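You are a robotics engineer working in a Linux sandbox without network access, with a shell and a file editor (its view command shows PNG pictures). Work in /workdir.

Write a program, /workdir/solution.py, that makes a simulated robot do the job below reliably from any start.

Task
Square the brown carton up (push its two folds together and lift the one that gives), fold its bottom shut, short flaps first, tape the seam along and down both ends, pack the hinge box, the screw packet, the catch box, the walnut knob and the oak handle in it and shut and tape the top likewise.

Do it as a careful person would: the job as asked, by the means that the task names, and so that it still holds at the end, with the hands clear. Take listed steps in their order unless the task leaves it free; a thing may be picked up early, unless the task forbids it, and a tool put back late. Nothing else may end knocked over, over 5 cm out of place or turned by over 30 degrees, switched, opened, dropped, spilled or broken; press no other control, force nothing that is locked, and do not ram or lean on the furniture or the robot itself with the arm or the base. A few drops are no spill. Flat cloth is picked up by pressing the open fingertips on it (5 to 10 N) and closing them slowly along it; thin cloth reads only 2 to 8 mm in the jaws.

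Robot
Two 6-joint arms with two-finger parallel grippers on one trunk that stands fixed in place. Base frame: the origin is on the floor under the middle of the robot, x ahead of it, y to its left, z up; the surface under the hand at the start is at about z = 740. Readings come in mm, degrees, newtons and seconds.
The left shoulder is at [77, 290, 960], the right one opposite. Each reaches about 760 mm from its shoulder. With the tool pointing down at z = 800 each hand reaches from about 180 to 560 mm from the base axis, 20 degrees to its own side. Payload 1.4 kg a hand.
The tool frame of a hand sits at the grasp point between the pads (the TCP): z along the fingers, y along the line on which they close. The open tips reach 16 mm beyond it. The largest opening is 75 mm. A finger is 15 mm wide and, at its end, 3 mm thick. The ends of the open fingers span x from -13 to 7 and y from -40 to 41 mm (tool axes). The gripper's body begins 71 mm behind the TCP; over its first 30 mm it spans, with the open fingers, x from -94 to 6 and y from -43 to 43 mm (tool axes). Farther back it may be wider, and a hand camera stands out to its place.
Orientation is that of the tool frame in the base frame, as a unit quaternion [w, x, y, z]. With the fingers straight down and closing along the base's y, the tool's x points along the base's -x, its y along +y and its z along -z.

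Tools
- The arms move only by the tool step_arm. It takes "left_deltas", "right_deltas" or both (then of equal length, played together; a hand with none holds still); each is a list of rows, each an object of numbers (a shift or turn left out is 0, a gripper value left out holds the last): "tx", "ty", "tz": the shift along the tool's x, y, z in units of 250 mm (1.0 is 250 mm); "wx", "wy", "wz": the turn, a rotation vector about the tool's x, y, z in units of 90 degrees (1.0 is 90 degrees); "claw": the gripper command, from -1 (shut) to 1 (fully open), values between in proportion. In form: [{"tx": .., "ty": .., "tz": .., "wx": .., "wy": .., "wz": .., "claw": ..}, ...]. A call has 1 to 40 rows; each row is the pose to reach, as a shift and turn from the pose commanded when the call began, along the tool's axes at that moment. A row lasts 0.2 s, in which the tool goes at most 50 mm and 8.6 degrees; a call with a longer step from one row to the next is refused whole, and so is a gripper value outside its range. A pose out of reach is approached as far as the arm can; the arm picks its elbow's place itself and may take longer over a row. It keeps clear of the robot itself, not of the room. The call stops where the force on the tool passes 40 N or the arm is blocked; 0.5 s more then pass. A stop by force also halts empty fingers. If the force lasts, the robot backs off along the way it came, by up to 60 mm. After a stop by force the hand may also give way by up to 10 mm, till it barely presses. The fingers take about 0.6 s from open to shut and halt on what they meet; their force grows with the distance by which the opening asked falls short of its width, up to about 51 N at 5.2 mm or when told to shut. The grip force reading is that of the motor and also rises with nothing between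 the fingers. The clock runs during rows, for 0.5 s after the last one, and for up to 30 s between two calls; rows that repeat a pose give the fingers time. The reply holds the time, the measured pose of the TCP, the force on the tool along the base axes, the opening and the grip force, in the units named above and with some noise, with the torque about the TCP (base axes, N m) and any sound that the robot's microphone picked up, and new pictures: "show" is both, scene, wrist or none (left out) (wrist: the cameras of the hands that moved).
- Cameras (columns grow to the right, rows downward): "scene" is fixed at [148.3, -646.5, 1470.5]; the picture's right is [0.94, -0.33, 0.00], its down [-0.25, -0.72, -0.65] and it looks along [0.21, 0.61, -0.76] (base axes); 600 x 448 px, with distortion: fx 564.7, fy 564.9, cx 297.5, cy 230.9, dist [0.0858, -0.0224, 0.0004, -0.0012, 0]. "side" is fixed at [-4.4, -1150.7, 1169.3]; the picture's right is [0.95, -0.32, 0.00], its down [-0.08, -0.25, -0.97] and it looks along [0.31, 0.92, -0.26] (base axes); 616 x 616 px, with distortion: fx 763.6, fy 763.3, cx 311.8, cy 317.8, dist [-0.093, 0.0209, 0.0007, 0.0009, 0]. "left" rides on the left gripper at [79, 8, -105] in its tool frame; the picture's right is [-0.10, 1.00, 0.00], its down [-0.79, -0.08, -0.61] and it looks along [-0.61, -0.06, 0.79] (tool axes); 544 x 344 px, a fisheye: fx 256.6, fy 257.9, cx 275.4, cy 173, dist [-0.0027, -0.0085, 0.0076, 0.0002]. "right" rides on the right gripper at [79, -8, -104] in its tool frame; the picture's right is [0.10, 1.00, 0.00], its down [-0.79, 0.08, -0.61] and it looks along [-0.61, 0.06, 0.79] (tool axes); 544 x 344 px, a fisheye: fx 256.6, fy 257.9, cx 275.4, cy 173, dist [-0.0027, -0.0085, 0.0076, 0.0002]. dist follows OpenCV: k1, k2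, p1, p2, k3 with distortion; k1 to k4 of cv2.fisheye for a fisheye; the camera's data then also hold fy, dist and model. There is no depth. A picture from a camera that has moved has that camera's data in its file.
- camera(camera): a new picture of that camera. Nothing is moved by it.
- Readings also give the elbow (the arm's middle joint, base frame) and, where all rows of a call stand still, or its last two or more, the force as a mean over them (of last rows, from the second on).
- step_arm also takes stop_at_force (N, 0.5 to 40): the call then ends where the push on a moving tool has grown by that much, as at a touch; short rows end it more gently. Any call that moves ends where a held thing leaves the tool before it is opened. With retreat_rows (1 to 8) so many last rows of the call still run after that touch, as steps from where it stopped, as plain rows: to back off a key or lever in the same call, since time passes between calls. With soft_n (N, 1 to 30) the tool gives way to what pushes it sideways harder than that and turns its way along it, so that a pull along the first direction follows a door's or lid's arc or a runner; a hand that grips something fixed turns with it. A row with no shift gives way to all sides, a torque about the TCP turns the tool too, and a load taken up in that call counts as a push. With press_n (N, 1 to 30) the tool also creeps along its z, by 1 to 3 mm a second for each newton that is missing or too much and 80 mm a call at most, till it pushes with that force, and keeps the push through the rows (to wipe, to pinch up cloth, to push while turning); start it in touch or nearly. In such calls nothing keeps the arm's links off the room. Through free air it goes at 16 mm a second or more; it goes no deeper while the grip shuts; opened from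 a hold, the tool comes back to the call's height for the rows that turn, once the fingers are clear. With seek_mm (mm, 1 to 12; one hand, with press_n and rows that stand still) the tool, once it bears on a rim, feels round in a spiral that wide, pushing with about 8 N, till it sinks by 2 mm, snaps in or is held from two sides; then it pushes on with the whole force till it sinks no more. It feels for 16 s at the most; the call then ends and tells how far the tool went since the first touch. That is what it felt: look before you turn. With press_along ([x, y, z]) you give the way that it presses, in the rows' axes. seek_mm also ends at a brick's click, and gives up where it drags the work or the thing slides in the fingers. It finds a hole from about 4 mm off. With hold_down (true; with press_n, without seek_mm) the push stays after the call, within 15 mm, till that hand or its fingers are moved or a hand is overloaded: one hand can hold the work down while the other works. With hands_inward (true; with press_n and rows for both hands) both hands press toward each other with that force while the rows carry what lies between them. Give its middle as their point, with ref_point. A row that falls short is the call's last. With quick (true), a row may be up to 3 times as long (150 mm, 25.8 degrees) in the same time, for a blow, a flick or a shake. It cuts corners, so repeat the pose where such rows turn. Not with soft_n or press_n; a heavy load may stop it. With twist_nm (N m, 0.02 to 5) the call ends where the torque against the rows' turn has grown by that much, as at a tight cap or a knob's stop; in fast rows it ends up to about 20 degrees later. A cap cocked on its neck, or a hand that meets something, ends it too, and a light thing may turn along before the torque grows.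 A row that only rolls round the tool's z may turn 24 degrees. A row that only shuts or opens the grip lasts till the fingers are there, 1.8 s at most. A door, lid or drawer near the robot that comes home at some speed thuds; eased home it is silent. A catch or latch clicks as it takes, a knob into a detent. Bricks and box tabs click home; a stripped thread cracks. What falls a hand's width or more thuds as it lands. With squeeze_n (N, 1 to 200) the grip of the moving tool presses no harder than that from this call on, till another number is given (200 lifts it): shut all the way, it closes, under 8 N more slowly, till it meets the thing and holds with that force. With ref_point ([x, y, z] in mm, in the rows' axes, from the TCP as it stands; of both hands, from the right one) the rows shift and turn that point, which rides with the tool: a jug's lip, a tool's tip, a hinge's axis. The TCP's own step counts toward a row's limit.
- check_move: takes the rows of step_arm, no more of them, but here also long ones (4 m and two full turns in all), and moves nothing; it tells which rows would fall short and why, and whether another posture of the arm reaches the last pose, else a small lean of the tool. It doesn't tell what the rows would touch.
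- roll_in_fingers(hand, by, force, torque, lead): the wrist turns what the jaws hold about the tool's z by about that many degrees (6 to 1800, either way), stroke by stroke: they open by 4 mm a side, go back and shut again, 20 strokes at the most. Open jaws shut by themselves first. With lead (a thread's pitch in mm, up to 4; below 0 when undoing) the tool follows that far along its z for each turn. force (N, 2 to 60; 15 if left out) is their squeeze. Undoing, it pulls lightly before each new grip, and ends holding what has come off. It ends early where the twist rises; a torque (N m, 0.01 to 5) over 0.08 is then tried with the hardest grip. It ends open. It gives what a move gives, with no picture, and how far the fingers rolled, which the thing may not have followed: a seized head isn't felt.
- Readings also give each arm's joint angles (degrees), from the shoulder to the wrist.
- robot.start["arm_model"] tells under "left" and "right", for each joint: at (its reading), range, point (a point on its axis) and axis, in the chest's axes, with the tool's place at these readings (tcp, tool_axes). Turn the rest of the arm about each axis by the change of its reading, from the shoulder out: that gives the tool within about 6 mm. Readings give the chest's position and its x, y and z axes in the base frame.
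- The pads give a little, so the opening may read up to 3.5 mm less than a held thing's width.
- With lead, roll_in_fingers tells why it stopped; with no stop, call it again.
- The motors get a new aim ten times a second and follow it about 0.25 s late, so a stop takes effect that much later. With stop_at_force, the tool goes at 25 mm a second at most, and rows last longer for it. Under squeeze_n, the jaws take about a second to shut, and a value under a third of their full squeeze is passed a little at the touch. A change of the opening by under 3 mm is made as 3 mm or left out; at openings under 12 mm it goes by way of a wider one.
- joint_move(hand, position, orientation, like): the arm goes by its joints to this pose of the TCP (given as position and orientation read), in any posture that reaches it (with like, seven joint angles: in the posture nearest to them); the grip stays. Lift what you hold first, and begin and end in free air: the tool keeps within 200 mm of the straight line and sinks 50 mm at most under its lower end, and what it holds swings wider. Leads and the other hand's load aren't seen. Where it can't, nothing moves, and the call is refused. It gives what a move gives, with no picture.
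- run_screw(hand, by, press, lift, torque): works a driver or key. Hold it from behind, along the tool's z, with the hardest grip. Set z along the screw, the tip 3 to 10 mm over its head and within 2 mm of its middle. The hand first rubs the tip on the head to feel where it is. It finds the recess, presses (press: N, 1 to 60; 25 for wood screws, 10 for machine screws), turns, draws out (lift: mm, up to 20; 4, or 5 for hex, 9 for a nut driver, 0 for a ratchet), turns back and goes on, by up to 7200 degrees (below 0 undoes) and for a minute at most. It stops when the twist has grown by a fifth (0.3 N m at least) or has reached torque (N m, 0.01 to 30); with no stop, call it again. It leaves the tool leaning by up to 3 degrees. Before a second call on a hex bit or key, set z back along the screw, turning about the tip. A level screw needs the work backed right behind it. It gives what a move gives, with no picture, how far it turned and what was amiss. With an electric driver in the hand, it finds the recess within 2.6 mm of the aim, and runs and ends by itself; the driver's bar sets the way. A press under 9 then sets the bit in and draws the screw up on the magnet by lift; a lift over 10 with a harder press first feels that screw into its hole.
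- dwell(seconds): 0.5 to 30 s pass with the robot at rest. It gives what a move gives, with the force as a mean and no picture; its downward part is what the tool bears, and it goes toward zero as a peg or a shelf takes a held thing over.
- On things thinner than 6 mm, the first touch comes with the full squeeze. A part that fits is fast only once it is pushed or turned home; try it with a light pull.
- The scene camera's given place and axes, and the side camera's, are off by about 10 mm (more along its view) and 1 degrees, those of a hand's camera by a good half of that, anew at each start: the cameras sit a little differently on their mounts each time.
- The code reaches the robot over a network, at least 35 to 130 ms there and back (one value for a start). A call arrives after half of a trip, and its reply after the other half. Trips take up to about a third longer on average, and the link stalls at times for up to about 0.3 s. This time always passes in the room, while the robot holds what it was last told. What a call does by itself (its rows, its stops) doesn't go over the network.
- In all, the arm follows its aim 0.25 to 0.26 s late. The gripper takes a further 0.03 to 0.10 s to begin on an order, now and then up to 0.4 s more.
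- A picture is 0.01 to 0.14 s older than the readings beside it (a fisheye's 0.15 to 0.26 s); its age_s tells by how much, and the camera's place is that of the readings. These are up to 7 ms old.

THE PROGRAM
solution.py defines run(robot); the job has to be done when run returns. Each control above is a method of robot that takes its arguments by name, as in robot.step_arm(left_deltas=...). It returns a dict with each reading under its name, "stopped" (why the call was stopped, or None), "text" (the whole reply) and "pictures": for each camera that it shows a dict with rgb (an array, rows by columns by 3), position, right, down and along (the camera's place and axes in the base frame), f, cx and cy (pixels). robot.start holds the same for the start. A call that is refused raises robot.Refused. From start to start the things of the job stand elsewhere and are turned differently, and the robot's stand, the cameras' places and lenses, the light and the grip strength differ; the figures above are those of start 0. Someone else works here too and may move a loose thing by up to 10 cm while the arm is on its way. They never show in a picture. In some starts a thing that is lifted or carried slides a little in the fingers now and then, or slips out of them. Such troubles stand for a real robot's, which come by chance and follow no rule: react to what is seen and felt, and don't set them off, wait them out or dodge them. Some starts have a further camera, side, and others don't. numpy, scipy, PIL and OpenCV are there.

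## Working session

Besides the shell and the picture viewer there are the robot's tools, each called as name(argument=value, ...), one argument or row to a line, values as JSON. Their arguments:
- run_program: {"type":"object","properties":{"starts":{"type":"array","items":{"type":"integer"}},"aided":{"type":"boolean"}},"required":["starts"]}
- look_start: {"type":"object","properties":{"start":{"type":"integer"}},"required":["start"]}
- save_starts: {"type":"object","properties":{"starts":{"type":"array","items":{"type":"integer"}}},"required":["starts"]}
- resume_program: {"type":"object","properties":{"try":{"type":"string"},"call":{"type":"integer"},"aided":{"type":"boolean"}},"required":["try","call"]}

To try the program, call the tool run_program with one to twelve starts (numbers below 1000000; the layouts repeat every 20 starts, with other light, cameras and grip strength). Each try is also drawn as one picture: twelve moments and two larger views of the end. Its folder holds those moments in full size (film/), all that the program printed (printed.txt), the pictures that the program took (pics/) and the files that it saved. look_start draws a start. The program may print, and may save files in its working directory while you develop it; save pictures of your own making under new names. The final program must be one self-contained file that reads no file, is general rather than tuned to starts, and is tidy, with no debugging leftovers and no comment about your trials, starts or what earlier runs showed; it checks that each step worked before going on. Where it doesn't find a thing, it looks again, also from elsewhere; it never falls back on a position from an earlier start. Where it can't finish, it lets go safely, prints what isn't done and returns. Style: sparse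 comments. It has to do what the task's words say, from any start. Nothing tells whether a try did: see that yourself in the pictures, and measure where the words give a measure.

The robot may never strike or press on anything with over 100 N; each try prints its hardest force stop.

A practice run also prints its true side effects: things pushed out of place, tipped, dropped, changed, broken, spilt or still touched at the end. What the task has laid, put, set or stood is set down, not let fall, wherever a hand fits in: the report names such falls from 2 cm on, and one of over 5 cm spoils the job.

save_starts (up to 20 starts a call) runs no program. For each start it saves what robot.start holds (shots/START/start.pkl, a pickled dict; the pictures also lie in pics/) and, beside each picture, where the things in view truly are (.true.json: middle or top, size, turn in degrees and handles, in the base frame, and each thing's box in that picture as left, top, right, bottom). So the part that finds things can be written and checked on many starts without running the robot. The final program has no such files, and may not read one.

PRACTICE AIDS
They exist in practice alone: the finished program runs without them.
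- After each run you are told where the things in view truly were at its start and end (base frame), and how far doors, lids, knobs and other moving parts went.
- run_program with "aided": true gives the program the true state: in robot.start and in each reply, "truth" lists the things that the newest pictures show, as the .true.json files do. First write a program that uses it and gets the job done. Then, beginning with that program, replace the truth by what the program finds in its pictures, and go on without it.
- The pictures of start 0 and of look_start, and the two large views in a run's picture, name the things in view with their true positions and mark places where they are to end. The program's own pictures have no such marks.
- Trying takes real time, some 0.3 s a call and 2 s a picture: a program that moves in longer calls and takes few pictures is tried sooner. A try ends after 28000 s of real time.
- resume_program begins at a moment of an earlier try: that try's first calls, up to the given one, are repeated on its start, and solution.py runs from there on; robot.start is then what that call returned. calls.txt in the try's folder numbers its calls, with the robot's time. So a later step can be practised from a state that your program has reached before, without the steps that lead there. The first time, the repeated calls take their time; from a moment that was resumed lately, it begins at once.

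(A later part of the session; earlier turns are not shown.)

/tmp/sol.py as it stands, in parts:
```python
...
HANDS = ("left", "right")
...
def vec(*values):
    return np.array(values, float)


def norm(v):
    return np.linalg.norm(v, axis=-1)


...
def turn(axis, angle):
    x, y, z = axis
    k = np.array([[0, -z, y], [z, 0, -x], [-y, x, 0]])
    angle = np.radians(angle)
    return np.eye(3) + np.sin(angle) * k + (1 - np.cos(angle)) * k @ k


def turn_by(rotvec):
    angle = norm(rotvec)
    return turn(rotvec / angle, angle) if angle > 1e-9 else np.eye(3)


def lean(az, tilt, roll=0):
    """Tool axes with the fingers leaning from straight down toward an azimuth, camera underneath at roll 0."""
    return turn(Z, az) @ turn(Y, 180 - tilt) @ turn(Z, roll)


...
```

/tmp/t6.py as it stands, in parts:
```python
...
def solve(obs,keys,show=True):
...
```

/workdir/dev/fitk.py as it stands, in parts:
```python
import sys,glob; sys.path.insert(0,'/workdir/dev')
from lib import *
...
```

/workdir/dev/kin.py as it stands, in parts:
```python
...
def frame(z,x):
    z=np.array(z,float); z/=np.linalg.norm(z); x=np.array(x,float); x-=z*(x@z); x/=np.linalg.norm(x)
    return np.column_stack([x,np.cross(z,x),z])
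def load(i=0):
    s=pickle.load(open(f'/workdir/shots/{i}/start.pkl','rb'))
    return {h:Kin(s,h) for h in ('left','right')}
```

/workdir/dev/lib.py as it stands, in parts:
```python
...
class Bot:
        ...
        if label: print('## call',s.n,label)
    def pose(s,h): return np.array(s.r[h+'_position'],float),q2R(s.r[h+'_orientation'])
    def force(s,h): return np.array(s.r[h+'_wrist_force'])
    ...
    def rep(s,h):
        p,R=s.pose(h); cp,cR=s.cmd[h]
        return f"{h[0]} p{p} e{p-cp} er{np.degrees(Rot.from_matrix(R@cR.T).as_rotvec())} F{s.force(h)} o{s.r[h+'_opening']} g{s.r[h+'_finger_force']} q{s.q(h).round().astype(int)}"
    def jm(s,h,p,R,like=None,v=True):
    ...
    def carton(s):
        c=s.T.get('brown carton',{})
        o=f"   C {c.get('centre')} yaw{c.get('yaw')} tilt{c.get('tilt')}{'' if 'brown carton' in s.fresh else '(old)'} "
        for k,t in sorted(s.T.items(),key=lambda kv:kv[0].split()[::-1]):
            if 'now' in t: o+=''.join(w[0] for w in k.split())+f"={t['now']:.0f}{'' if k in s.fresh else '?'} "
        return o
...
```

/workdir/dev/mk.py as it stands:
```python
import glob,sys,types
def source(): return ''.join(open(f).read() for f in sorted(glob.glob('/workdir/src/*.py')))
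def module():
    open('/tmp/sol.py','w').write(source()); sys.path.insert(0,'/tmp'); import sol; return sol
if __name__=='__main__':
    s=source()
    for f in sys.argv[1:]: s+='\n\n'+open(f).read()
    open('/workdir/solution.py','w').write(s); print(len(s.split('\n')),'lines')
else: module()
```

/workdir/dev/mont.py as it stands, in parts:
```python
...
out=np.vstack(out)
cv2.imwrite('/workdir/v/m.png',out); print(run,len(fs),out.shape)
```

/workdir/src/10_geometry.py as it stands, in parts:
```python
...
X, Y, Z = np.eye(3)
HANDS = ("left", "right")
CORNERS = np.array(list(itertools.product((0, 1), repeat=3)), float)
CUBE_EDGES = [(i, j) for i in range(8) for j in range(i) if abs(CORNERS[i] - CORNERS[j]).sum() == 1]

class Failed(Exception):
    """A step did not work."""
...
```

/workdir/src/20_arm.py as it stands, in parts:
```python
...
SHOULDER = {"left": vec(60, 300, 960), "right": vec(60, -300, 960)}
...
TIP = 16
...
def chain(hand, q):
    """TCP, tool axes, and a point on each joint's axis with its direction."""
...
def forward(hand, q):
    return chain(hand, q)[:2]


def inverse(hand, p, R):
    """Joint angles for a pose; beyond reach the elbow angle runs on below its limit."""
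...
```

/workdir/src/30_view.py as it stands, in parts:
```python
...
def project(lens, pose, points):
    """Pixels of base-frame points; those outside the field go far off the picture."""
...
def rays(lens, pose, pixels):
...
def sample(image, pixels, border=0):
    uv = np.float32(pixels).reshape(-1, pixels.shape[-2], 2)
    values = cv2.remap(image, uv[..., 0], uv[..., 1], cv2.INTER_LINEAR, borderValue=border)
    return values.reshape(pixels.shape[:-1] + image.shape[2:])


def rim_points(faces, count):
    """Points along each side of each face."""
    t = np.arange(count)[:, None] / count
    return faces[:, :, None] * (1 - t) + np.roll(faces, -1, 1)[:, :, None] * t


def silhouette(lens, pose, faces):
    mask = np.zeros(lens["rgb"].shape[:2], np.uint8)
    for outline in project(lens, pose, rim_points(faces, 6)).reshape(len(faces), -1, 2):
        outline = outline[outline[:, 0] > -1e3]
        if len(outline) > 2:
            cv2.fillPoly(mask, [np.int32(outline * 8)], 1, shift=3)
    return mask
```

```bash
cd /workdir; cat >> src/20_arm.py <<'E'


FINGER_BALLS = np.array([[0, 2, 12, 4], [-5, 4, -10, 9], [-15, 7, -34, 14], [-48, 5, -48, 12], [-4, 13, -61, 10],
                         [-80, 6, -66, 13]], float)
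HAND_BALLS = np.array([[-12, 26, -88, 17], [-12, -26, -88, 17], [-75, 26, -88, 17], [-75, -26, -88, 17],
                       [-40, 0, -130, 30], [82, 0, -114, 17]], float)
ARM_RADII = vec(35, 37, 52, 35, 35, 35, 55, 42, 42, 42, 55, 50)
BALL_RADII = np.r_[FINGER_BALLS[:, 3], FINGER_BALLS[:, 3], HAND_BALLS[:, 3], ARM_RADII]


def balls(hand, q, opening):
    """Centres of spheres that cover an arm, from the fingertips to its foot."""
    p, R, points, axes = chain(hand, q)
    finger = FINGER_BALLS[:, :3] + opening / 2 * Y
    t = vec(0, 0.25, 0.5, 0.75)[:, None]
    return np.vstack([p + np.vstack([finger, finger * (1, -1, 1), HAND_BALLS[:, :3]]) @ R.T,
                      points[4] + 10 * axes[4], points[4] + 66 * axes[4], points[3] + t * (points[2] - points[3]),
                      points[2] + t * (points[1] - points[2]), points[1], points[0] - 60 * Z])


SERVO_GIVE = np.degrees(1 / vec(320, 380, 330, 13.5, 13.5, 11))
GEAR_GIVE = vec(0.04, 0.04, 0.06, 0.3, 0.3, 0.3)
GEAR_PLAY = vec(0.08, 0, 0, 0.1, 0.1, 0.1)


def torques(hand, q, point, force):
    _, _, points, axes = chain(hand, q)
    return np.cross(axes, point - points) @ force / 1000


def sag(hand, q, outer=0):
    """How far the joints yield beyond their encoders to the arm's weight and to outer torques."""
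    _, R, points, axes = chain(hand, q)
    centres = np.array([(points[1] + points[2]) / 2, (points[2] + points[3]) / 2, (points[3] + points[4]) / 2,
                        points[4] + 20 * R[:, 2], points[4] + R @ vec(10, 0, 80)])
    weights = np.triu(np.ones((6, 5)), -1) * vec(12, 9, 4.5, 4, 7)
    moments = np.einsum("jm,jmk->jk", weights, centres - points[:, None]) / 1000
    torque = outer + axes[:, 1] * moments[:, 0] - axes[:, 0] * moments[:, 1]
    return GEAR_GIVE * torque + GEAR_PLAY * np.tanh(torque / 0.1)
E
cat >> src/30_view.py <<'E'


class Calibration:
    """Errors of both arms (joint zeros, place, camera mount) and of the fixed camera, with their certainty."""

    ARM_SPREAD = [0.5, 0.5, 0.5, 2.5, 2.5, 1.5, 5, 5, 5, 0.4, 0.4, 0.4]
    PART = {"left": slice(0, 12), "right": slice(12, 24), "scene": slice(24, 30)}

    def __init__(self):
        self.spread = np.r_[self.ARM_SPREAD, self.ARM_SPREAD, 8, 8, 15, 0.8, 0.8, 0.8]
        self.values = np.zeros(30)
        self.mount = {hand: np.zeros(3) for hand in HANDS}
        self.home = {hand: inverse(hand, SHOULDER[hand] * (0, 0.5, 1) + 320 * X, lean(0, 0)) for hand in HANDS}

    def arm(self, hand, change=0):
        """Joint offsets and base shift; the readings are nearly right in place at the home pose."""
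        x = self.values[self.PART[hand]] + change
        home = self.home[hand]
        return x[:6], x[6:9] + forward(hand, home)[0] - forward(hand, home + x[:6])[0]

    def camera(self, view, change=0, slack=0):
        x = self.values[self.PART[view.name]] + change
        if view.name == "scene":
            return view.place + view.axes @ x[:3], view.axes @ turn_by(x[3:])
        offsets, shift = self.arm(view.name, change)
        p, R = forward(view.name, view.joints[view.name] + offsets + view.slack + slack)
        tilt = R @ turn_by(x[9:])
        return p + shift + TIP * R[:, 2] + tilt @ (view.place + self.mount[view.name] - TIP * Z), tilt @ view.axes


FINGER_HULL = np.array([[3, 0, 16], [-3, 0, 16], [3, 3, 16], [7, 0, -71], [7, 22, -50], [7, 22, -71], [-94, 0, -65]])
PLATFORM_TOP = np.array([[[160, -480, 860], [160, 480, 860], [-60, 480, 860], [-60, -480, 860]]], float)


class View:
    """A picture with the arms' state when it was taken. A hand camera's place is kept in tool axes."""

    def __init__(self, name, lens, joints, openings, calibration, table):
        self.name, self.lens, self.openings, self.calibration = name, lens, openings, calibration
        self.joints = {hand: q + sag(hand, q) for hand, q in joints.items()}
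        self.place = np.array(lens["position"], float)
        self.axes = Rotation.from_matrix(np.transpose([lens["right"], lens["down"], lens["along"]])).as_matrix()
        self.slack = np.zeros(6)
        if name in HANDS:
            p, R = forward(name, joints[name])
            self.place, self.axes = R.T @ (self.place - p), R.T @ self.axes
        self.mask_robot()
        self.grey = self.table_colour(table)

    @property
    def pose(self):
        return self.calibration.camera(self)

    def mask_robot(self):
        pose, lens = self.pose, self.lens
        hidden = silhouette(lens, pose, PLATFORM_TOP)
        for hand in HANDS:
            offsets, shift = self.calibration.arm(hand)
            centres = balls(hand, self.joints[hand] + offsets, self.openings[hand]) + shift
            sizes = 1.15 * lens["f"] * (BALL_RADII + 6) / np.maximum(norm(centres - pose[0]), 40)
            first = -len(ARM_RADII) if hand == self.name else 0
            for (u, v), size in zip(project(lens, pose, centres)[first:], sizes[first:]):
                cv2.circle(hidden, (int(u), int(v)), int(size), 1, -1)
        if self.name in HANDS:
            mount = self.calibration.mount[self.name]
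            rows, columns = np.indices(hidden.shape)
            own = np.uint8((rows > lens["cy"] + 0.36 * lens["f"])
                           | (np.hypot(columns - lens["cx"], rows - lens["cy"]) > 1.08 * lens["f"]))
            for side in (1, -1):
                finger = (FINGER_HULL + self.openings[self.name] / 2 * Y) * (1, side, 1)
                pixels = project(lens, (self.place + mount, self.axes), finger)
                cv2.fillConvexPoly(own, cv2.convexHull(np.int32(pixels)), 1)
            hidden |= cv2.dilate(own, np.ones((11, 11) if mount.any() else (35, 35), np.uint8))
        self.clear = 1 - hidden

    def table_colour(self, table):
        """The bare table's colour, against which exposure and colour cast are judged."""
        spots = np.stack(np.meshgrid(np.arange(230, 600, 12.0), np.arange(-600, 350, 12.0), [table]), -1).reshape(-1, 3)
        pixels = project(self.lens, self.pose, spots)
        colours = sample(self.lens["rgb"], pixels)[sample(self.clear, pixels) > 0] + 1.0
        if len(colours) < 20:
            return vec(100, 97, 95)
        warmth = (colours[:, 0] - colours[:, 2]) / colours[:, 1] + (colours[:, 1] > 215)
        return np.median(colours[warmth <= np.percentile(warmth, 30)], axis=0)

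    def cue(self, kind):
        """How much each pixel looks like a kind of surface, 0 to 1; NaN where the robot is in the way."""
        rgb = cv2.GaussianBlur(np.float32(self.lens["rgb"]), (0, 0), 0.7)
        r, g, b = np.moveaxis(np.log((rgb + 8) / np.float32(self.grey + 8)), -1, 0)
        return np.where(self.clear, np.clip(CUES[kind](r, g, b), 0, 1), np.nan).astype(np.float32)


def all_of(*scores):
    return np.minimum.reduce(scores)


CUES = {
    "card": lambda r, g, b: np.maximum((r - b) / 0.7, 0) + np.clip(r / 1.1, -0.3, 1),
}
E
cat > src/40_fit.py <<'E'


# ---------------------------------------------------------------- fitting shapes to outlines

SLACK_SPREAD = vec(0.12, 0.05, 0.05, 0.25, 0.25, 0.5)


def outline(view, pose, faces, count):
    """Which rim points of the faces lie on their common outline, with pixels and outward normals."""
    points = rim_points(faces, count)[:, :, 1:]
    sides = (np.roll(faces, -1, 1) - faces)[:, :, None]
    pixels = project(view.lens, pose, points).reshape(-1, 2)
    along = project(view.lens, pose, points + 0.01 * sides).reshape(-1, 2) - pixels
    normals = along[:, ::-1] * (1, -1) / (norm(along)[:, None] + 1e-9)
    mask = np.float32(silhouette(view.lens, pose, faces))
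    step = sample(mask, pixels - 2.2 * normals, np.nan) - sample(mask, pixels + 2.2 * normals, np.nan)
    index = np.flatnonzero(abs(step) > 0.8)
    return index, pixels[index], (normals * np.sign(step)[:, None])[index]


def rim_of(faces, count):
    return rim_points(faces, count)[:, :, 1:].reshape(-1, 3)


def search(shape, state, views, cues, span, step, turns=(0,), count=5):
    """The shift and turn of a shape (x, y, yaw, ...) that best sets it off from its background, and that contrast."""
    line = np.arange(-(span // step), span // step + 1) * step
    shifts = np.stack(np.meshgrid(line, line, [0.0]), -1).reshape(-1, 1, 3)
    best = (np.array(state, float), -1)
    poses = [view.pose for view in views]
    for angle in turns:
        trial = np.array(state, float)
        trial[2] += angle
        faces = shape(trial)
        total, seen, wanted = np.zeros(len(shifts)), 0, 1
        for view, pose, cue in zip(views, poses, cues):
            index, pixels, normals = outline(view, pose, faces, count)
            if len(index) < 4:
                continue
            points = rim_of(faces, count)[index]
            out = rays(view.lens, pose, pixels + normals) - rays(view.lens, pose, pixels)
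            out *= max(step, 3) / norm(out)[:, None]
            inner, outer = (sample(cue, project(view.lens, pose, points + side * out + shifts), np.nan)
                            for side in (-1, 1))
            total += np.nansum(inner - outer, axis=1)
            seen, wanted = seen + np.isfinite(inner - outer).sum(axis=1), wanted + len(index)
        score = total / np.maximum(seen, 0.7 * wanted)
        if score.max() > best[1]:
            trial[:2] += shifts[score.argmax(), 0, :2]
            best = (trial, score.max())
    return best


def edges(view, cue, faces, count, reach):
    """Where the cue drops across the outline: rim point numbers, pixels, normals, and how many were looked for."""
    index, pixels, normals = outline(view, view.pose, faces, count)
    if not len(index):
        return index, pixels, normals, 0
    steps = np.arange(-reach - 1.5, reach + 1.6, 0.5)
    profile = sample(cue, pixels[:, None] + steps[:, None] * normals[:, None], np.nan)
    steps = steps[3:-3]
    drop = profile[:, :-6] - profile[:, 6:]
    visible = np.isfinite(drop[:, abs(steps) <= 3]).all(axis=1)
    drop = np.nan_to_num(drop) * (1 - 0.3 * (steps / reach) ** 2)
    peak = drop.max(axis=1, keepdims=True)
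    weight = np.maximum(drop - 0.6 * peak, 0) * (abs(steps - steps[drop.argmax(axis=1)][:, None]) < 2.6) + 1e-9
    found = pixels + normals * (weight @ steps / weight.sum(axis=1))[:, None]
    good = visible & (peak[:, 0] > 0.18)
    return index[good], found[good], normals[good], visible.sum()


def slopes(function, size, step=0.02):
    value = function(np.zeros(size))
    return value, np.array([(function(step * unit) - value) / step for unit in np.eye(size)]).T


def fit(shape, state, spread, views, cues, reaches=(8, 6, 4, 3, 3), count=12, starts=None, calibrate=False):
    """Least squares of a shape's state on its outlines; gives it with the share of the outline that agrees."""
    prior, state = np.array(state, float), np.array(state, float)
    calibration, size = views[0].calibration, len(prior)
    spreads = np.r_[spread, calibration.spread, np.tile(SLACK_SPREAD, len(views))]
    for view in views:
        view.slack = np.zeros(6)
    for reach in reaches:
        offset = np.r_[state - prior, calibration.values * calibrate, np.ravel([view.slack for view in views])]
        normal, gradient = np.diag(spreads ** -2.0), offset / spreads ** 2
        agreeing = wanted = 0
        for number, (view, cue) in enumerate(zip(views, cues)):
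            index, found, normals, visible = edges(view, cue, shape(starts[number] if starts else state), count, reach)
            wanted += visible
            if len(index) < 4:
                continue
            pose, points = view.pose, rim_of(shape(state), count)[index]

            def misses(pose, points):
                return ((project(view.lens, pose, points) - found) * normals).sum(axis=1)

            jacobian = np.zeros((len(index), len(spreads)))
            miss, jacobian[:, :size] = slopes(lambda d: misses(pose, rim_of(shape(state + d), count)[index]), size)
            if calibrate:
                part = jacobian[:, size:][:, calibration.PART[view.name]]
                part[:] = slopes(lambda d: misses(calibration.camera(view, d), points), part.shape[1])[1]
            if view.name in HANDS:
                part = jacobian[:, size + len(calibration.values) + 6 * number:][:, :6]
                part[:] = slopes(lambda d: misses(calibration.camera(view, slack=d), points), 6)[1]
            weight = 3 / count / (1 + (miss / (60 if starts else reach / 3)) ** 2)
            normal += jacobian.T @ (jacobian * weight[:, None])
            gradient += jacobian.T @ (weight * miss)
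            agreeing += (abs(miss) < 2).sum()
        change = -np.linalg.solve(normal, gradient)
        state += change[:size]
        calibration.values += change[size:][:len(calibration.values)]
        for view, slack in zip(views, change[-6 * len(views):].reshape(-1, 6)):
            view.slack = view.slack + slack
        starts = None
    return state, agreeing / max(wanted, 2 * count)
E
cat > src/45_shapes.py <<'E'


# ---------------------------------------------------------------- the things of the job

TABLE = 740


def placed(state, points):
    """Points given about a thing's foot, in the base frame."""
    return np.asarray(points, float) @ turn(Z, state[2]).T + vec(state[0], state[1], TABLE)


def flat_shape(state):
    """The flat carton's upper side, about the middle of the long wall that lies on the table."""
    return placed(state, [[[-94, -112, 7.5], [36, -112, 11.5], [36, 112, 11.5], [-94, 112, 7.5]],
                          [[36, -114, 11.5], [224, -114, 11.5], [224, 114, 11.5], [36, 114, 11.5]]])
E
cat > dev/off.py <<'E'
import sys; sys.path.insert(0,'/workdir/dev')
import mk,pickle,json,time; from sol import *
np.set_printoptions(precision=1,suppress=True,linewidth=200)
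def tool(r,h): w=r[h+'_orientation']; return vec(*r[h+'_position']),Rotation.from_quat([*w[1:],w[0]]).as_matrix()
def mkview(name,c,r,cal): return View(name,c,{h:inverse(h,*tool(r,h)) for h in HANDS},{h:r[h+'_opening'] for h in HANDS},cal,740)
def start(i):
    s=pickle.load(open(f'/workdir/shots/{i}/start.pkl','rb'))
    T={t['name']:t for j in (i%20,i%20+20) for c in('scene','left','right','side') for t in json.load(open(f'/workdir/shots/{j}/pics/000_{c}.true.json'))['things']}
    return s,T
def draw(v,faces,col=(0,255,0),im=None):
    im=v.lens['rgb'][...,::-1].copy() if im is None else im
    for o in project(v.lens,v.pose,rim_points(faces,6)).reshape(len(faces),-1,2):
        o=o[o[:,0]>-1e3]
        if len(o)>1: cv2.polylines(im,[np.int32(o*8)],True,col,1,cv2.LINE_AA,3)
    return im
def mont(ims,cols,size=(408,258),labels=None):
    ims=[cv2.resize(np.uint8(np.nan_to_num(i,nan=.25)*255)[...,None].repeat(3,2) if i.ndim==2 else i,size,interpolation=cv2.INTER_AREA) for i in ims]
    for i,l in zip(ims,labels or []): cv2.putText(i,str(l),(3,16),0,.5,(0,255,255),2)
    while len(ims)%cols: ims.append(ims[0]*0)
    cv2.imwrite('/workdir/v/m.png',np.vstack([np.hstack(ims[i:i+cols]) for i in range(0,len(ims),cols)]))
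E
cat > /tmp/t11.py <<'E'
import sys; sys.path.insert(0,'/workdir/dev')
from off import *
OUT={}
for i in range(40):
    s,T=start(i); cal=Calibration(); V=[mkview(n,s['pictures'][n],s,cal) for n in ('scene','right','left')]; C=[v.cue('card') for v in V]; t=time.time()
    g,sc=search(flat_shape,(380,-120,-90),V[:2],C[:2],260,20,range(-90,90,8))
    S=[search(flat_shape,g,[v],[c],70,7,range(-12,13,3),8) for v,c in zip(V,C)]
    x,q=fit(flat_shape,g,[50,50,20],V,C,(12,12,10,8,6,4,3,3),24,[a for a,b in S],True); OUT[i]=(V,x)
    c=T.get('brown carton'); print(i,round(sc,2),np.array([b for a,b in S]),x-vec(*c['centre'][:2],c['yaw']) if c else x,round(q,2),round(time.time()-t,1),end=' | ' if i%2==0 else '\n')
pickle.dump(OUT,open('/tmp/starts.pkl','wb'))
E
python3 /tmp/t11.py
```

```text
0 0.74 [1.  0.3 0.2] [ 5.3 -2.4  0.2] 0.87 0.2 | 1 0.8 [1.  0.4 0.3] [-9.7  0.6  1.5] 0.88 0.2
2 0.95 [0.9 0.7 0.7] [-9.4  0.1  1.3] 0.99 0.2 | 3 0.86 [1.  0.7 0.6] [-4.7 -0.3  1.1] 1.0 0.2
4 0.68 [0.8 0.3 0.4] [-2.3  4.8  0.1] 0.84 0.2 | 5 0.66 [0.9 0.6 0.3] [-8.  -2.7  1. ] 1.0 0.2
6 0.85 [0.8 0.4 0.2] [  0.9 -11.5   0.1] 0.84 0.2 | 7 0.84 [0.8 0.7 0.8] [-8.9  5.9  0.3] 0.98 0.2
8 0.67 [0.9 0.3 0.5] [-7.2 -0.8  1.1] 0.87 0.2 | 9 0.83 [0.8 0.4 0.3] [-5.2  7.4  0.7] 0.92 0.2
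10 0.74 [0.7 0.5 0.7] [ 0.7  4.1 -0.4] 0.93 0.3 | 11 0.78 [1.  0.6 0.6] [-2.7 -7.7  0.8] 1.0 0.3
12 0.64 [0.8 0.7 0.3] [-6.4 -3.2  1. ] 0.89 0.2 | 13 0.65 [0.9 0.4 0.4] [ 458.7 -198.7 -104.4] 0.9 0.2
14 0.8 [0.9 0.6 0.3] [-6.9 -3.7  1.4] 0.87 0.2 | 15 0.92 [1.  0.8 0.5] [-8.4  5.3 -0.1] 0.99 0.2
16 0.91 [0.7 0.8 0.4] [-8.2  1.5  1. ] 0.95 0.2 | 17 0.75 [0.9 0.5 0.5] [-3.7 -6.9  0.4] 0.95 0.3
18 0.73 [0.8 0.3 0.4] [-18.3   3.3   1.4] 1.0 0.3 | 19 0.79 [0.9 0.5 0.6] [-2.6 -0.6 -0.4] 0.96 0.2
20 0.8 [0.9 0.6 0.3] [-1.5  3.4 -0.4] 0.94 0.2 | 21 0.64 [1.  0.3 0.3] [-12.1  -3.    1.2] 0.77 0.2
22 0.87 [1.  0.8 0.8] [-5.   0.8  0.6] 0.98 0.2 | 23 0.93 [0.9 0.8 0.5] [-9.6  0.3  0.5] 1.0 0.2
24 0.76 [1.  0.7 0.6] [-8.6 -2.3  1.2] 0.95 0.2 | 25 0.69 [0.9 0.7 0.6] [-10.3  -1.8   0.7] 0.98 0.3
26 0.43 [0.5 0.3 0.3] [-0.4 -2.8  1.1] 0.76 0.2 | 27 0.77 [0.9 0.5 0.8] [-6.8  7.1 -0.1] 0.96 0.2
28 0.61 [0.7 0.3 0.3] [-1.2 11.1  0.5] 0.75 0.2 | 29 0.63 [0.5 0.3 0.2] [-1.9  1.3  0.9] 0.95 0.2
30 0.64 [0.8 0.5 0.7] [-11.9   6.1   0.3] 0.96 0.3 | 31 0.88 [1.  0.7 0.6] [-6.6 -2.5  0.8] 0.98 0.2
32 0.74 [0.9 0.6 0.4] [-8.2 -3.6  0.6] 0.98 0.3 | 33 0.66 [0.7 0.3 0.2] [ 469.2 -205.  -104.5] 0.8 0.2
34 0.8 [0.8 0.7 0.5] [-2.5  8.2  1.1] 0.93 0.3 | 35 0.71 [0.9 0.4 0.3] [-4.8 -1.4  0.5] 0.76 0.2
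36 0.61 [0.7 0.9 0.6] [-2.7 -3.5  1.1] 0.88 0.2 | 37 0.75 [0.9 0.4 0.4] [-13.1  -2.    0.8] 0.89 0.2
38 0.75 [0.9 0.5 0.6] [-8.3  8.6  1.3] 0.98 0.3 | 39 0.75 [0.8 0.7 0.5] [-13.3  -0.6  -0. ] 0.99 0.3
```

```bash
cd /workdir; cat > /tmp/t12.py <<'E'
import sys; sys.path.insert(0,'/workdir/dev')
from off import *
O=pickle.load(open('/tmp/starts.pkl','rb')); ims=[];L=[]
for i in (0,6,29,33,35,26):
    V,x=O[i]; v=V[2]; ims+=[v.lens['rgb'][...,::-1].copy(),v.cue('card')]; L+=[i,v.grey]
mont(ims,4,(360,228),L)
E
python3 /tmp/t12.py
```

```text
(no output)
```

View /workdir/v/m.png

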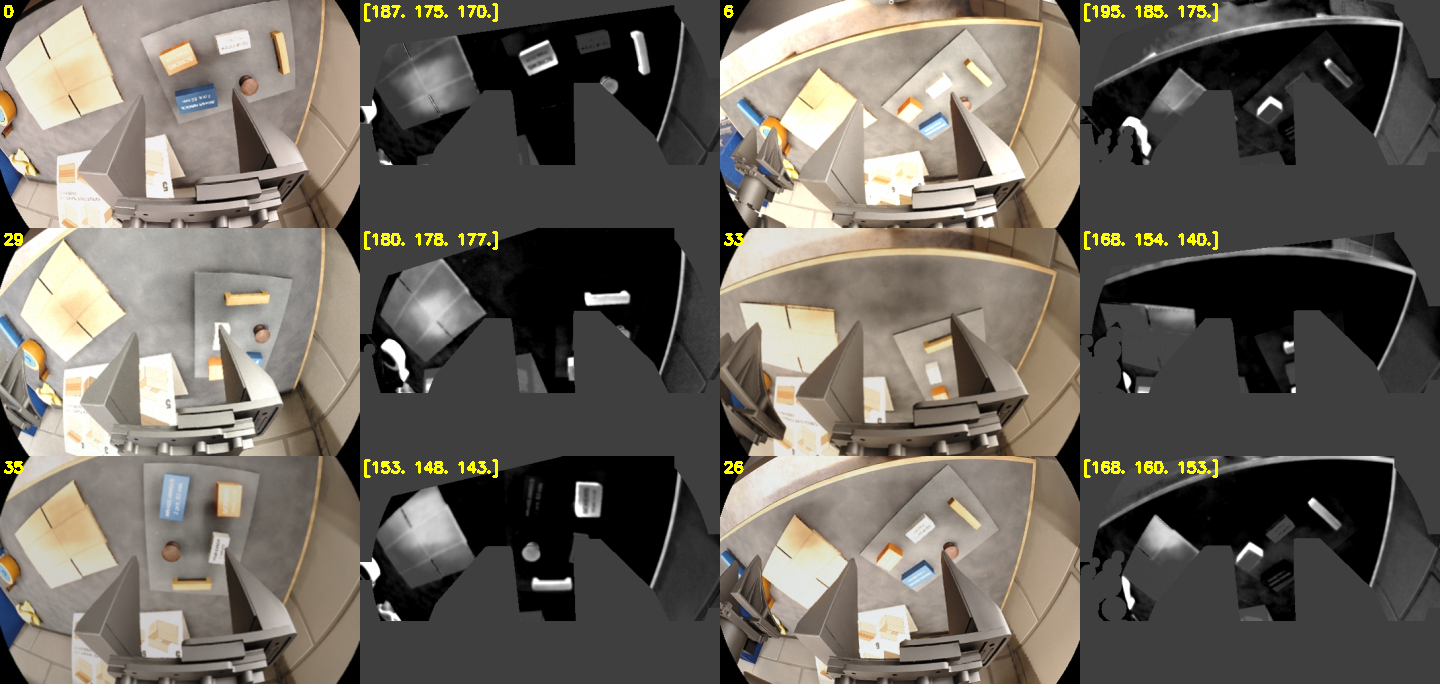

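```bash
cd /workdir; python3 - <<'E'
s=open('src/30_view.py').read()
a=s.index("    def table_colour")
s=s[:a]+'''    def even_out(self):
        """Log colours relative to the bare table, freed of vignetting, and the room left up to white."""
        rgb = cv2.GaussianBlur(np.float32(self.lens["rgb"]), (0, 0), 0.7) + 8
        rows, columns = np.indices(rgb.shape[:2], np.float32)
        r2 = ((columns - self.lens["cx"]) ** 2 + (rows - self.lens["cy"]) ** 2) / self.lens["f"] ** 2
        tones = np.log(rgb)
        if self.name in HANDS:
            inner, outer = (np.percentile(tones[ring, 0], 99.5) for ring in (r2 < 0.3, abs(r2 - 0.9) < 0.15))
            tones += np.float32(np.clip((inner - outer) / 0.7, 0, 0.3)) * r2[..., None]
        spots = np.stack(np.meshgrid(np.arange(230, 600, 12.0), np.arange(-600, 350, 12.0), [TABLE]), -1).reshape(-1, 3)
        pixels = project(self.lens, self.pose, spots)
        colours = sample(tones, pixels)[sample(np.float32(self.clear), pixels) > 0.99]
        grey = np.log(vec(108, 105, 103))
        if len(colours) > 20:
            warmth = colours[:, 0] - colours[:, 2] + (colours[:, 1] > np.log(228))
            grey = np.median(colours[warmth <= np.percentile(warmth, 40)], axis=0)
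        return tones - np.float32(grey), np.clip(np.log(255) - grey[0], 0.28, 1)

    def cue(self, kind):
        """How much each pixel looks like a kind of surface, 0 to 1; NaN where the robot is in the way."""
        r, g, b = np.moveaxis(self.tones, -1, 0)
        warm, light = (r - b) / (0.2 + 0.5 * self.headroom), r / self.headroom
        value = {"card": lambda: 0.8 * (np.maximum(warm, 0) + np.clip(light, -0.3, 1)),
                 "blue": lambda: -1.2 * warm,
                 "white": lambda: 1.3 * np.minimum(r, b) / self.headroom - np.maximum(warm - 0.25, 0),
                 "warm": lambda: np.minimum(1.2 * warm + 0.5 * np.minimum(light, 3 * warm), 1.5 + 4 * r),
                 "walnut": lambda: np.minimum((r - g) / 0.22, 1.3 - 3 * light)}[kind]()
        return np.where(self.clear, np.clip(value, 0, 1), np.nan).astype(np.float32)


def find_mount(views):
    """How far a hand's camera sits off its given place, from both fingertips seen before the carton."""
    view = views[0]
    nominal = (view.place, view.axes)
    tips = np.array([[0, side * (view.openings[view.name] / 2 + 1.5), TIP] for side in (-1, 1)])
    seen = []
    for u, v in np.int32(project(view.lens, nominal, tips)):
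        patches = [np.float32(other.lens["rgb"][v - 32:v + 33, u - 32:u + 33]) @ vec(1.5, 0, -0.5) for other in views]
        level = np.max([patch / np.percentile(patch, 70) for patch in patches], axis=0)
        labels = cv2.connectedComponents(np.uint8(level < 0.8))[1]
        rows, columns = np.nonzero(labels == np.bincount(labels[-1], labels[-1] > 0).argmax())
        if rows.min() == 0:
            raise Failed("the fingertips were not found in the hand camera")
        seen.append((u - 32 + columns[rows <= rows.min() + 2].mean(), v - 32 + rows.min()))
    shift = np.zeros(3)
    for _ in range(3):
        miss, slope = slopes(lambda d: (project(view.lens, nominal, tips - shift - d) - seen).ravel(), 3)
        shift -= np.linalg.solve(slope.T @ slope + np.eye(3) / 25, slope.T @ miss + shift / 25)
    return shift
'''
s=s.replace("calibration, table):","calibration):").replace("self.grey = self.table_colour(table)","self.tones, self.headroom = self.even_out()")
open('src/30_view.py','w').write(s)
s=open('src/45_shapes.py').read().replace("TABLE = 740\n\n\n",""); open('src/45_shapes.py','w').write(s)
s=open('src/10_geometry.py').read().replace('HANDS = ("left", "right")\n','HANDS = ("left", "right")\nTABLE = 740\n'); open('src/10_geometry.py','w').write(s)
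s=open('dev/off.py').read().replace(",cal,740)",",cal)"); open('dev/off.py','w').write(s)
E
python3 /tmp/t11.py | tail -4
cat > /tmp/t13.py <<'E'
import sys; sys.path.insert(0,'/workdir/dev')
from off import *
O=pickle.load(open('/tmp/starts.pkl','rb')); ims=[]
for st in (5,8):
    V0,x=O[st]; cal=V0[0].calibration; D,T=pickle.load(open(f'/workdir/runs/062_start{st}/cal.pkl','rb')); V=[mkview(h,c,r,cal) for h,c,r in D]
    for h in HANDS:
        good=[v for v in V if v.name==h and sample(cv2.erode(silhouette(v.lens,v.pose,flat_shape(x)),np.ones((25,25))),project(v.lens,(v.place,v.axes),np.array([[0,39,16],[0,-39,16.]]))).all()]
        print(h,len(good),[find_mount([v]) for v in good[:3]])
        if good: cal.mount[h]=find_mount(good)
    for v in V: v.mask_robot()
    v0=cal.values.copy()
    def tips(x): return np.array([turn(Z,-x[2])@(forward(h,inverse(h,vec(400,-80,z),lean(-45 if h=='left' else 45,t))+cal.arm(h)[0])[0]+cal.arm(h)[1]-vec(x[0],x[1],0)) for h in HANDS for z,t in((850,10),(900,80))])
    x1,q=fit(flat_shape,x,[50,50,20],V,[v.cue('card') for v in V],(20,16,12,8,6,4,3,3),24,None,True); ref=tips(x1); print(st,x1,T['brown carton']['centre'],q,cal.values); full=cal.values.copy(); sl=[v.slack for v in V]
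    for k in range(3):
        cal.values=v0.copy(); S=V[:1]+V[1+k::4]; x2,q=fit(flat_shape,x,[50,50,20],S,[v.cue('card') for v in S],(20,16,12,8,6,4,3,3),24,None,True); print('  ',(tips(x2)-ref).ravel())
    cal.values=full
    for v,s in zip(V,sl): v.slack=s
    g=T['blue tape gun']; c=T['brown carton']; d=x1[2]-c['yaw']; G=np.r_[(turn(Z,d)@(vec(*g['centre'])-c['centre']))[:2]+x1[:2],g['yaw']+d]
    best=sorted([v for v in V if v.name=='right' and sample(v.clear,project(v.lens,v.pose,placed(G,[[-150,-17,30],[30,10,58],[30,60,58]]))).all()],key=lambda v:norm(v.pose[0][:2]-G[:2]))[0]
    for z in (45,56):
        P=placed(G,np.stack(np.meshgrid(np.arange(-180,180,.5),np.arange(90,-90,-.5),[z]),-1)[:,:,0]); o=sample(best.lens['rgb'],project(best.lens,best.pose,P))[...,::-1].copy()
        o[80::100,::4]=255; o[::4,60::100]=255; ims.append(o)
    print('cam',turn(Z,-G[2])@(best.pose[0]-placed(G,[0,0,0])))
mont(ims,2,(720,360))
E
python3 /tmp/t13.py
```

```text
32 0.75 [0.9 0.8 0.5] [-8.3 -3.1  0.6] 0.99 0.2 | 33 0.8 [0.7 0.5 0.5] [ 466.3 -202.9 -104.1] 0.95 0.2
34 0.88 [0.8 0.8 0.6] [-2.7  9.3  1.1] 0.93 0.2 | 35 0.89 [1.  0.8 0.5] [-8.7 -3.1  0.3] 0.99 0.2
36 0.63 [0.8 0.9 0.9] [-3.9  2.6  0.9] 0.93 0.2 | 37 0.88 [0.9 0.8 0.5] [-14.3  -2.5   0.9] 0.99 0.2
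38 0.77 [0.9 0.6 0.7] [-9.1  8.4  1.3] 0.98 0.2 | 39 0.78 [0.8 0.8 0.6] [-13.4   0.    0. ] 0.99 0.2
left 0 []
right 0 []
5 [ 412.7 -118.9  -78.6] [418.0, -114.0, 742.0] 0.9261093125119025 [-0.1 -0.4  0.3  2.8  0.2 -0.3 -4.3 -2.   2.2  0.1  1.   0.6 -0.   0.   0.8 -3.  -1.3  1.4  6.   2.2  3.1  0.2 -0.8  0.4 -4.3 -0.7  7.   0.2 -0.4  0.2]
   [ 1.8 -1.5 -2.   1.4 -1.8  0.5  1.1 -0.7  0.5  1.4 -1.7  1.9]
   [ 0.4 -1.1  0.3 -0.5 -1.7  1.  -3.   1.1  0.3 -3.3  2.5 -0.6]
   [-1.8  0.3 -3.  -0.7  0.8 -2.5  0.7  1.9  0.3  0.   4.6 -3.4]
cam [-261.8  143.2  329. ]
left 0 []
right 1 [array([-24.5,  -3.9,  22.5])]
8 [ 463.8 -180.7  -90.9] [465.0, -179.0, 742.0] 0.8010410641989589 [  0.4   1.1   0.    2.2  -2.5  -0.    9.5  -8.5   6.5  -0.1   0.3  -0.5   0.1   0.8  -0.4   1.8  -0.6   0.8 -11.    7.2  12.2  -0.6   2.1  -0.2   1.4  -1.8  16.9   0.4   0.3   0.4]
   [ 0.7  0.5  0.4  1.1  0.9 -1.6  8.   1.7  7.5  7.1  2.1  3.8]
   [-0.6 -1.1  1.8  0.9  0.1 -1.2 -3.2  1.  -4.9 -2.  -0.2 -2.8]
   [-2.3 -1.1  3.  -0.5  0.6 -1.2 -3.4  0.2 -9.5 -3.3 -1.1 -8.6]
cam [-98.4 254.4 328.6]
```

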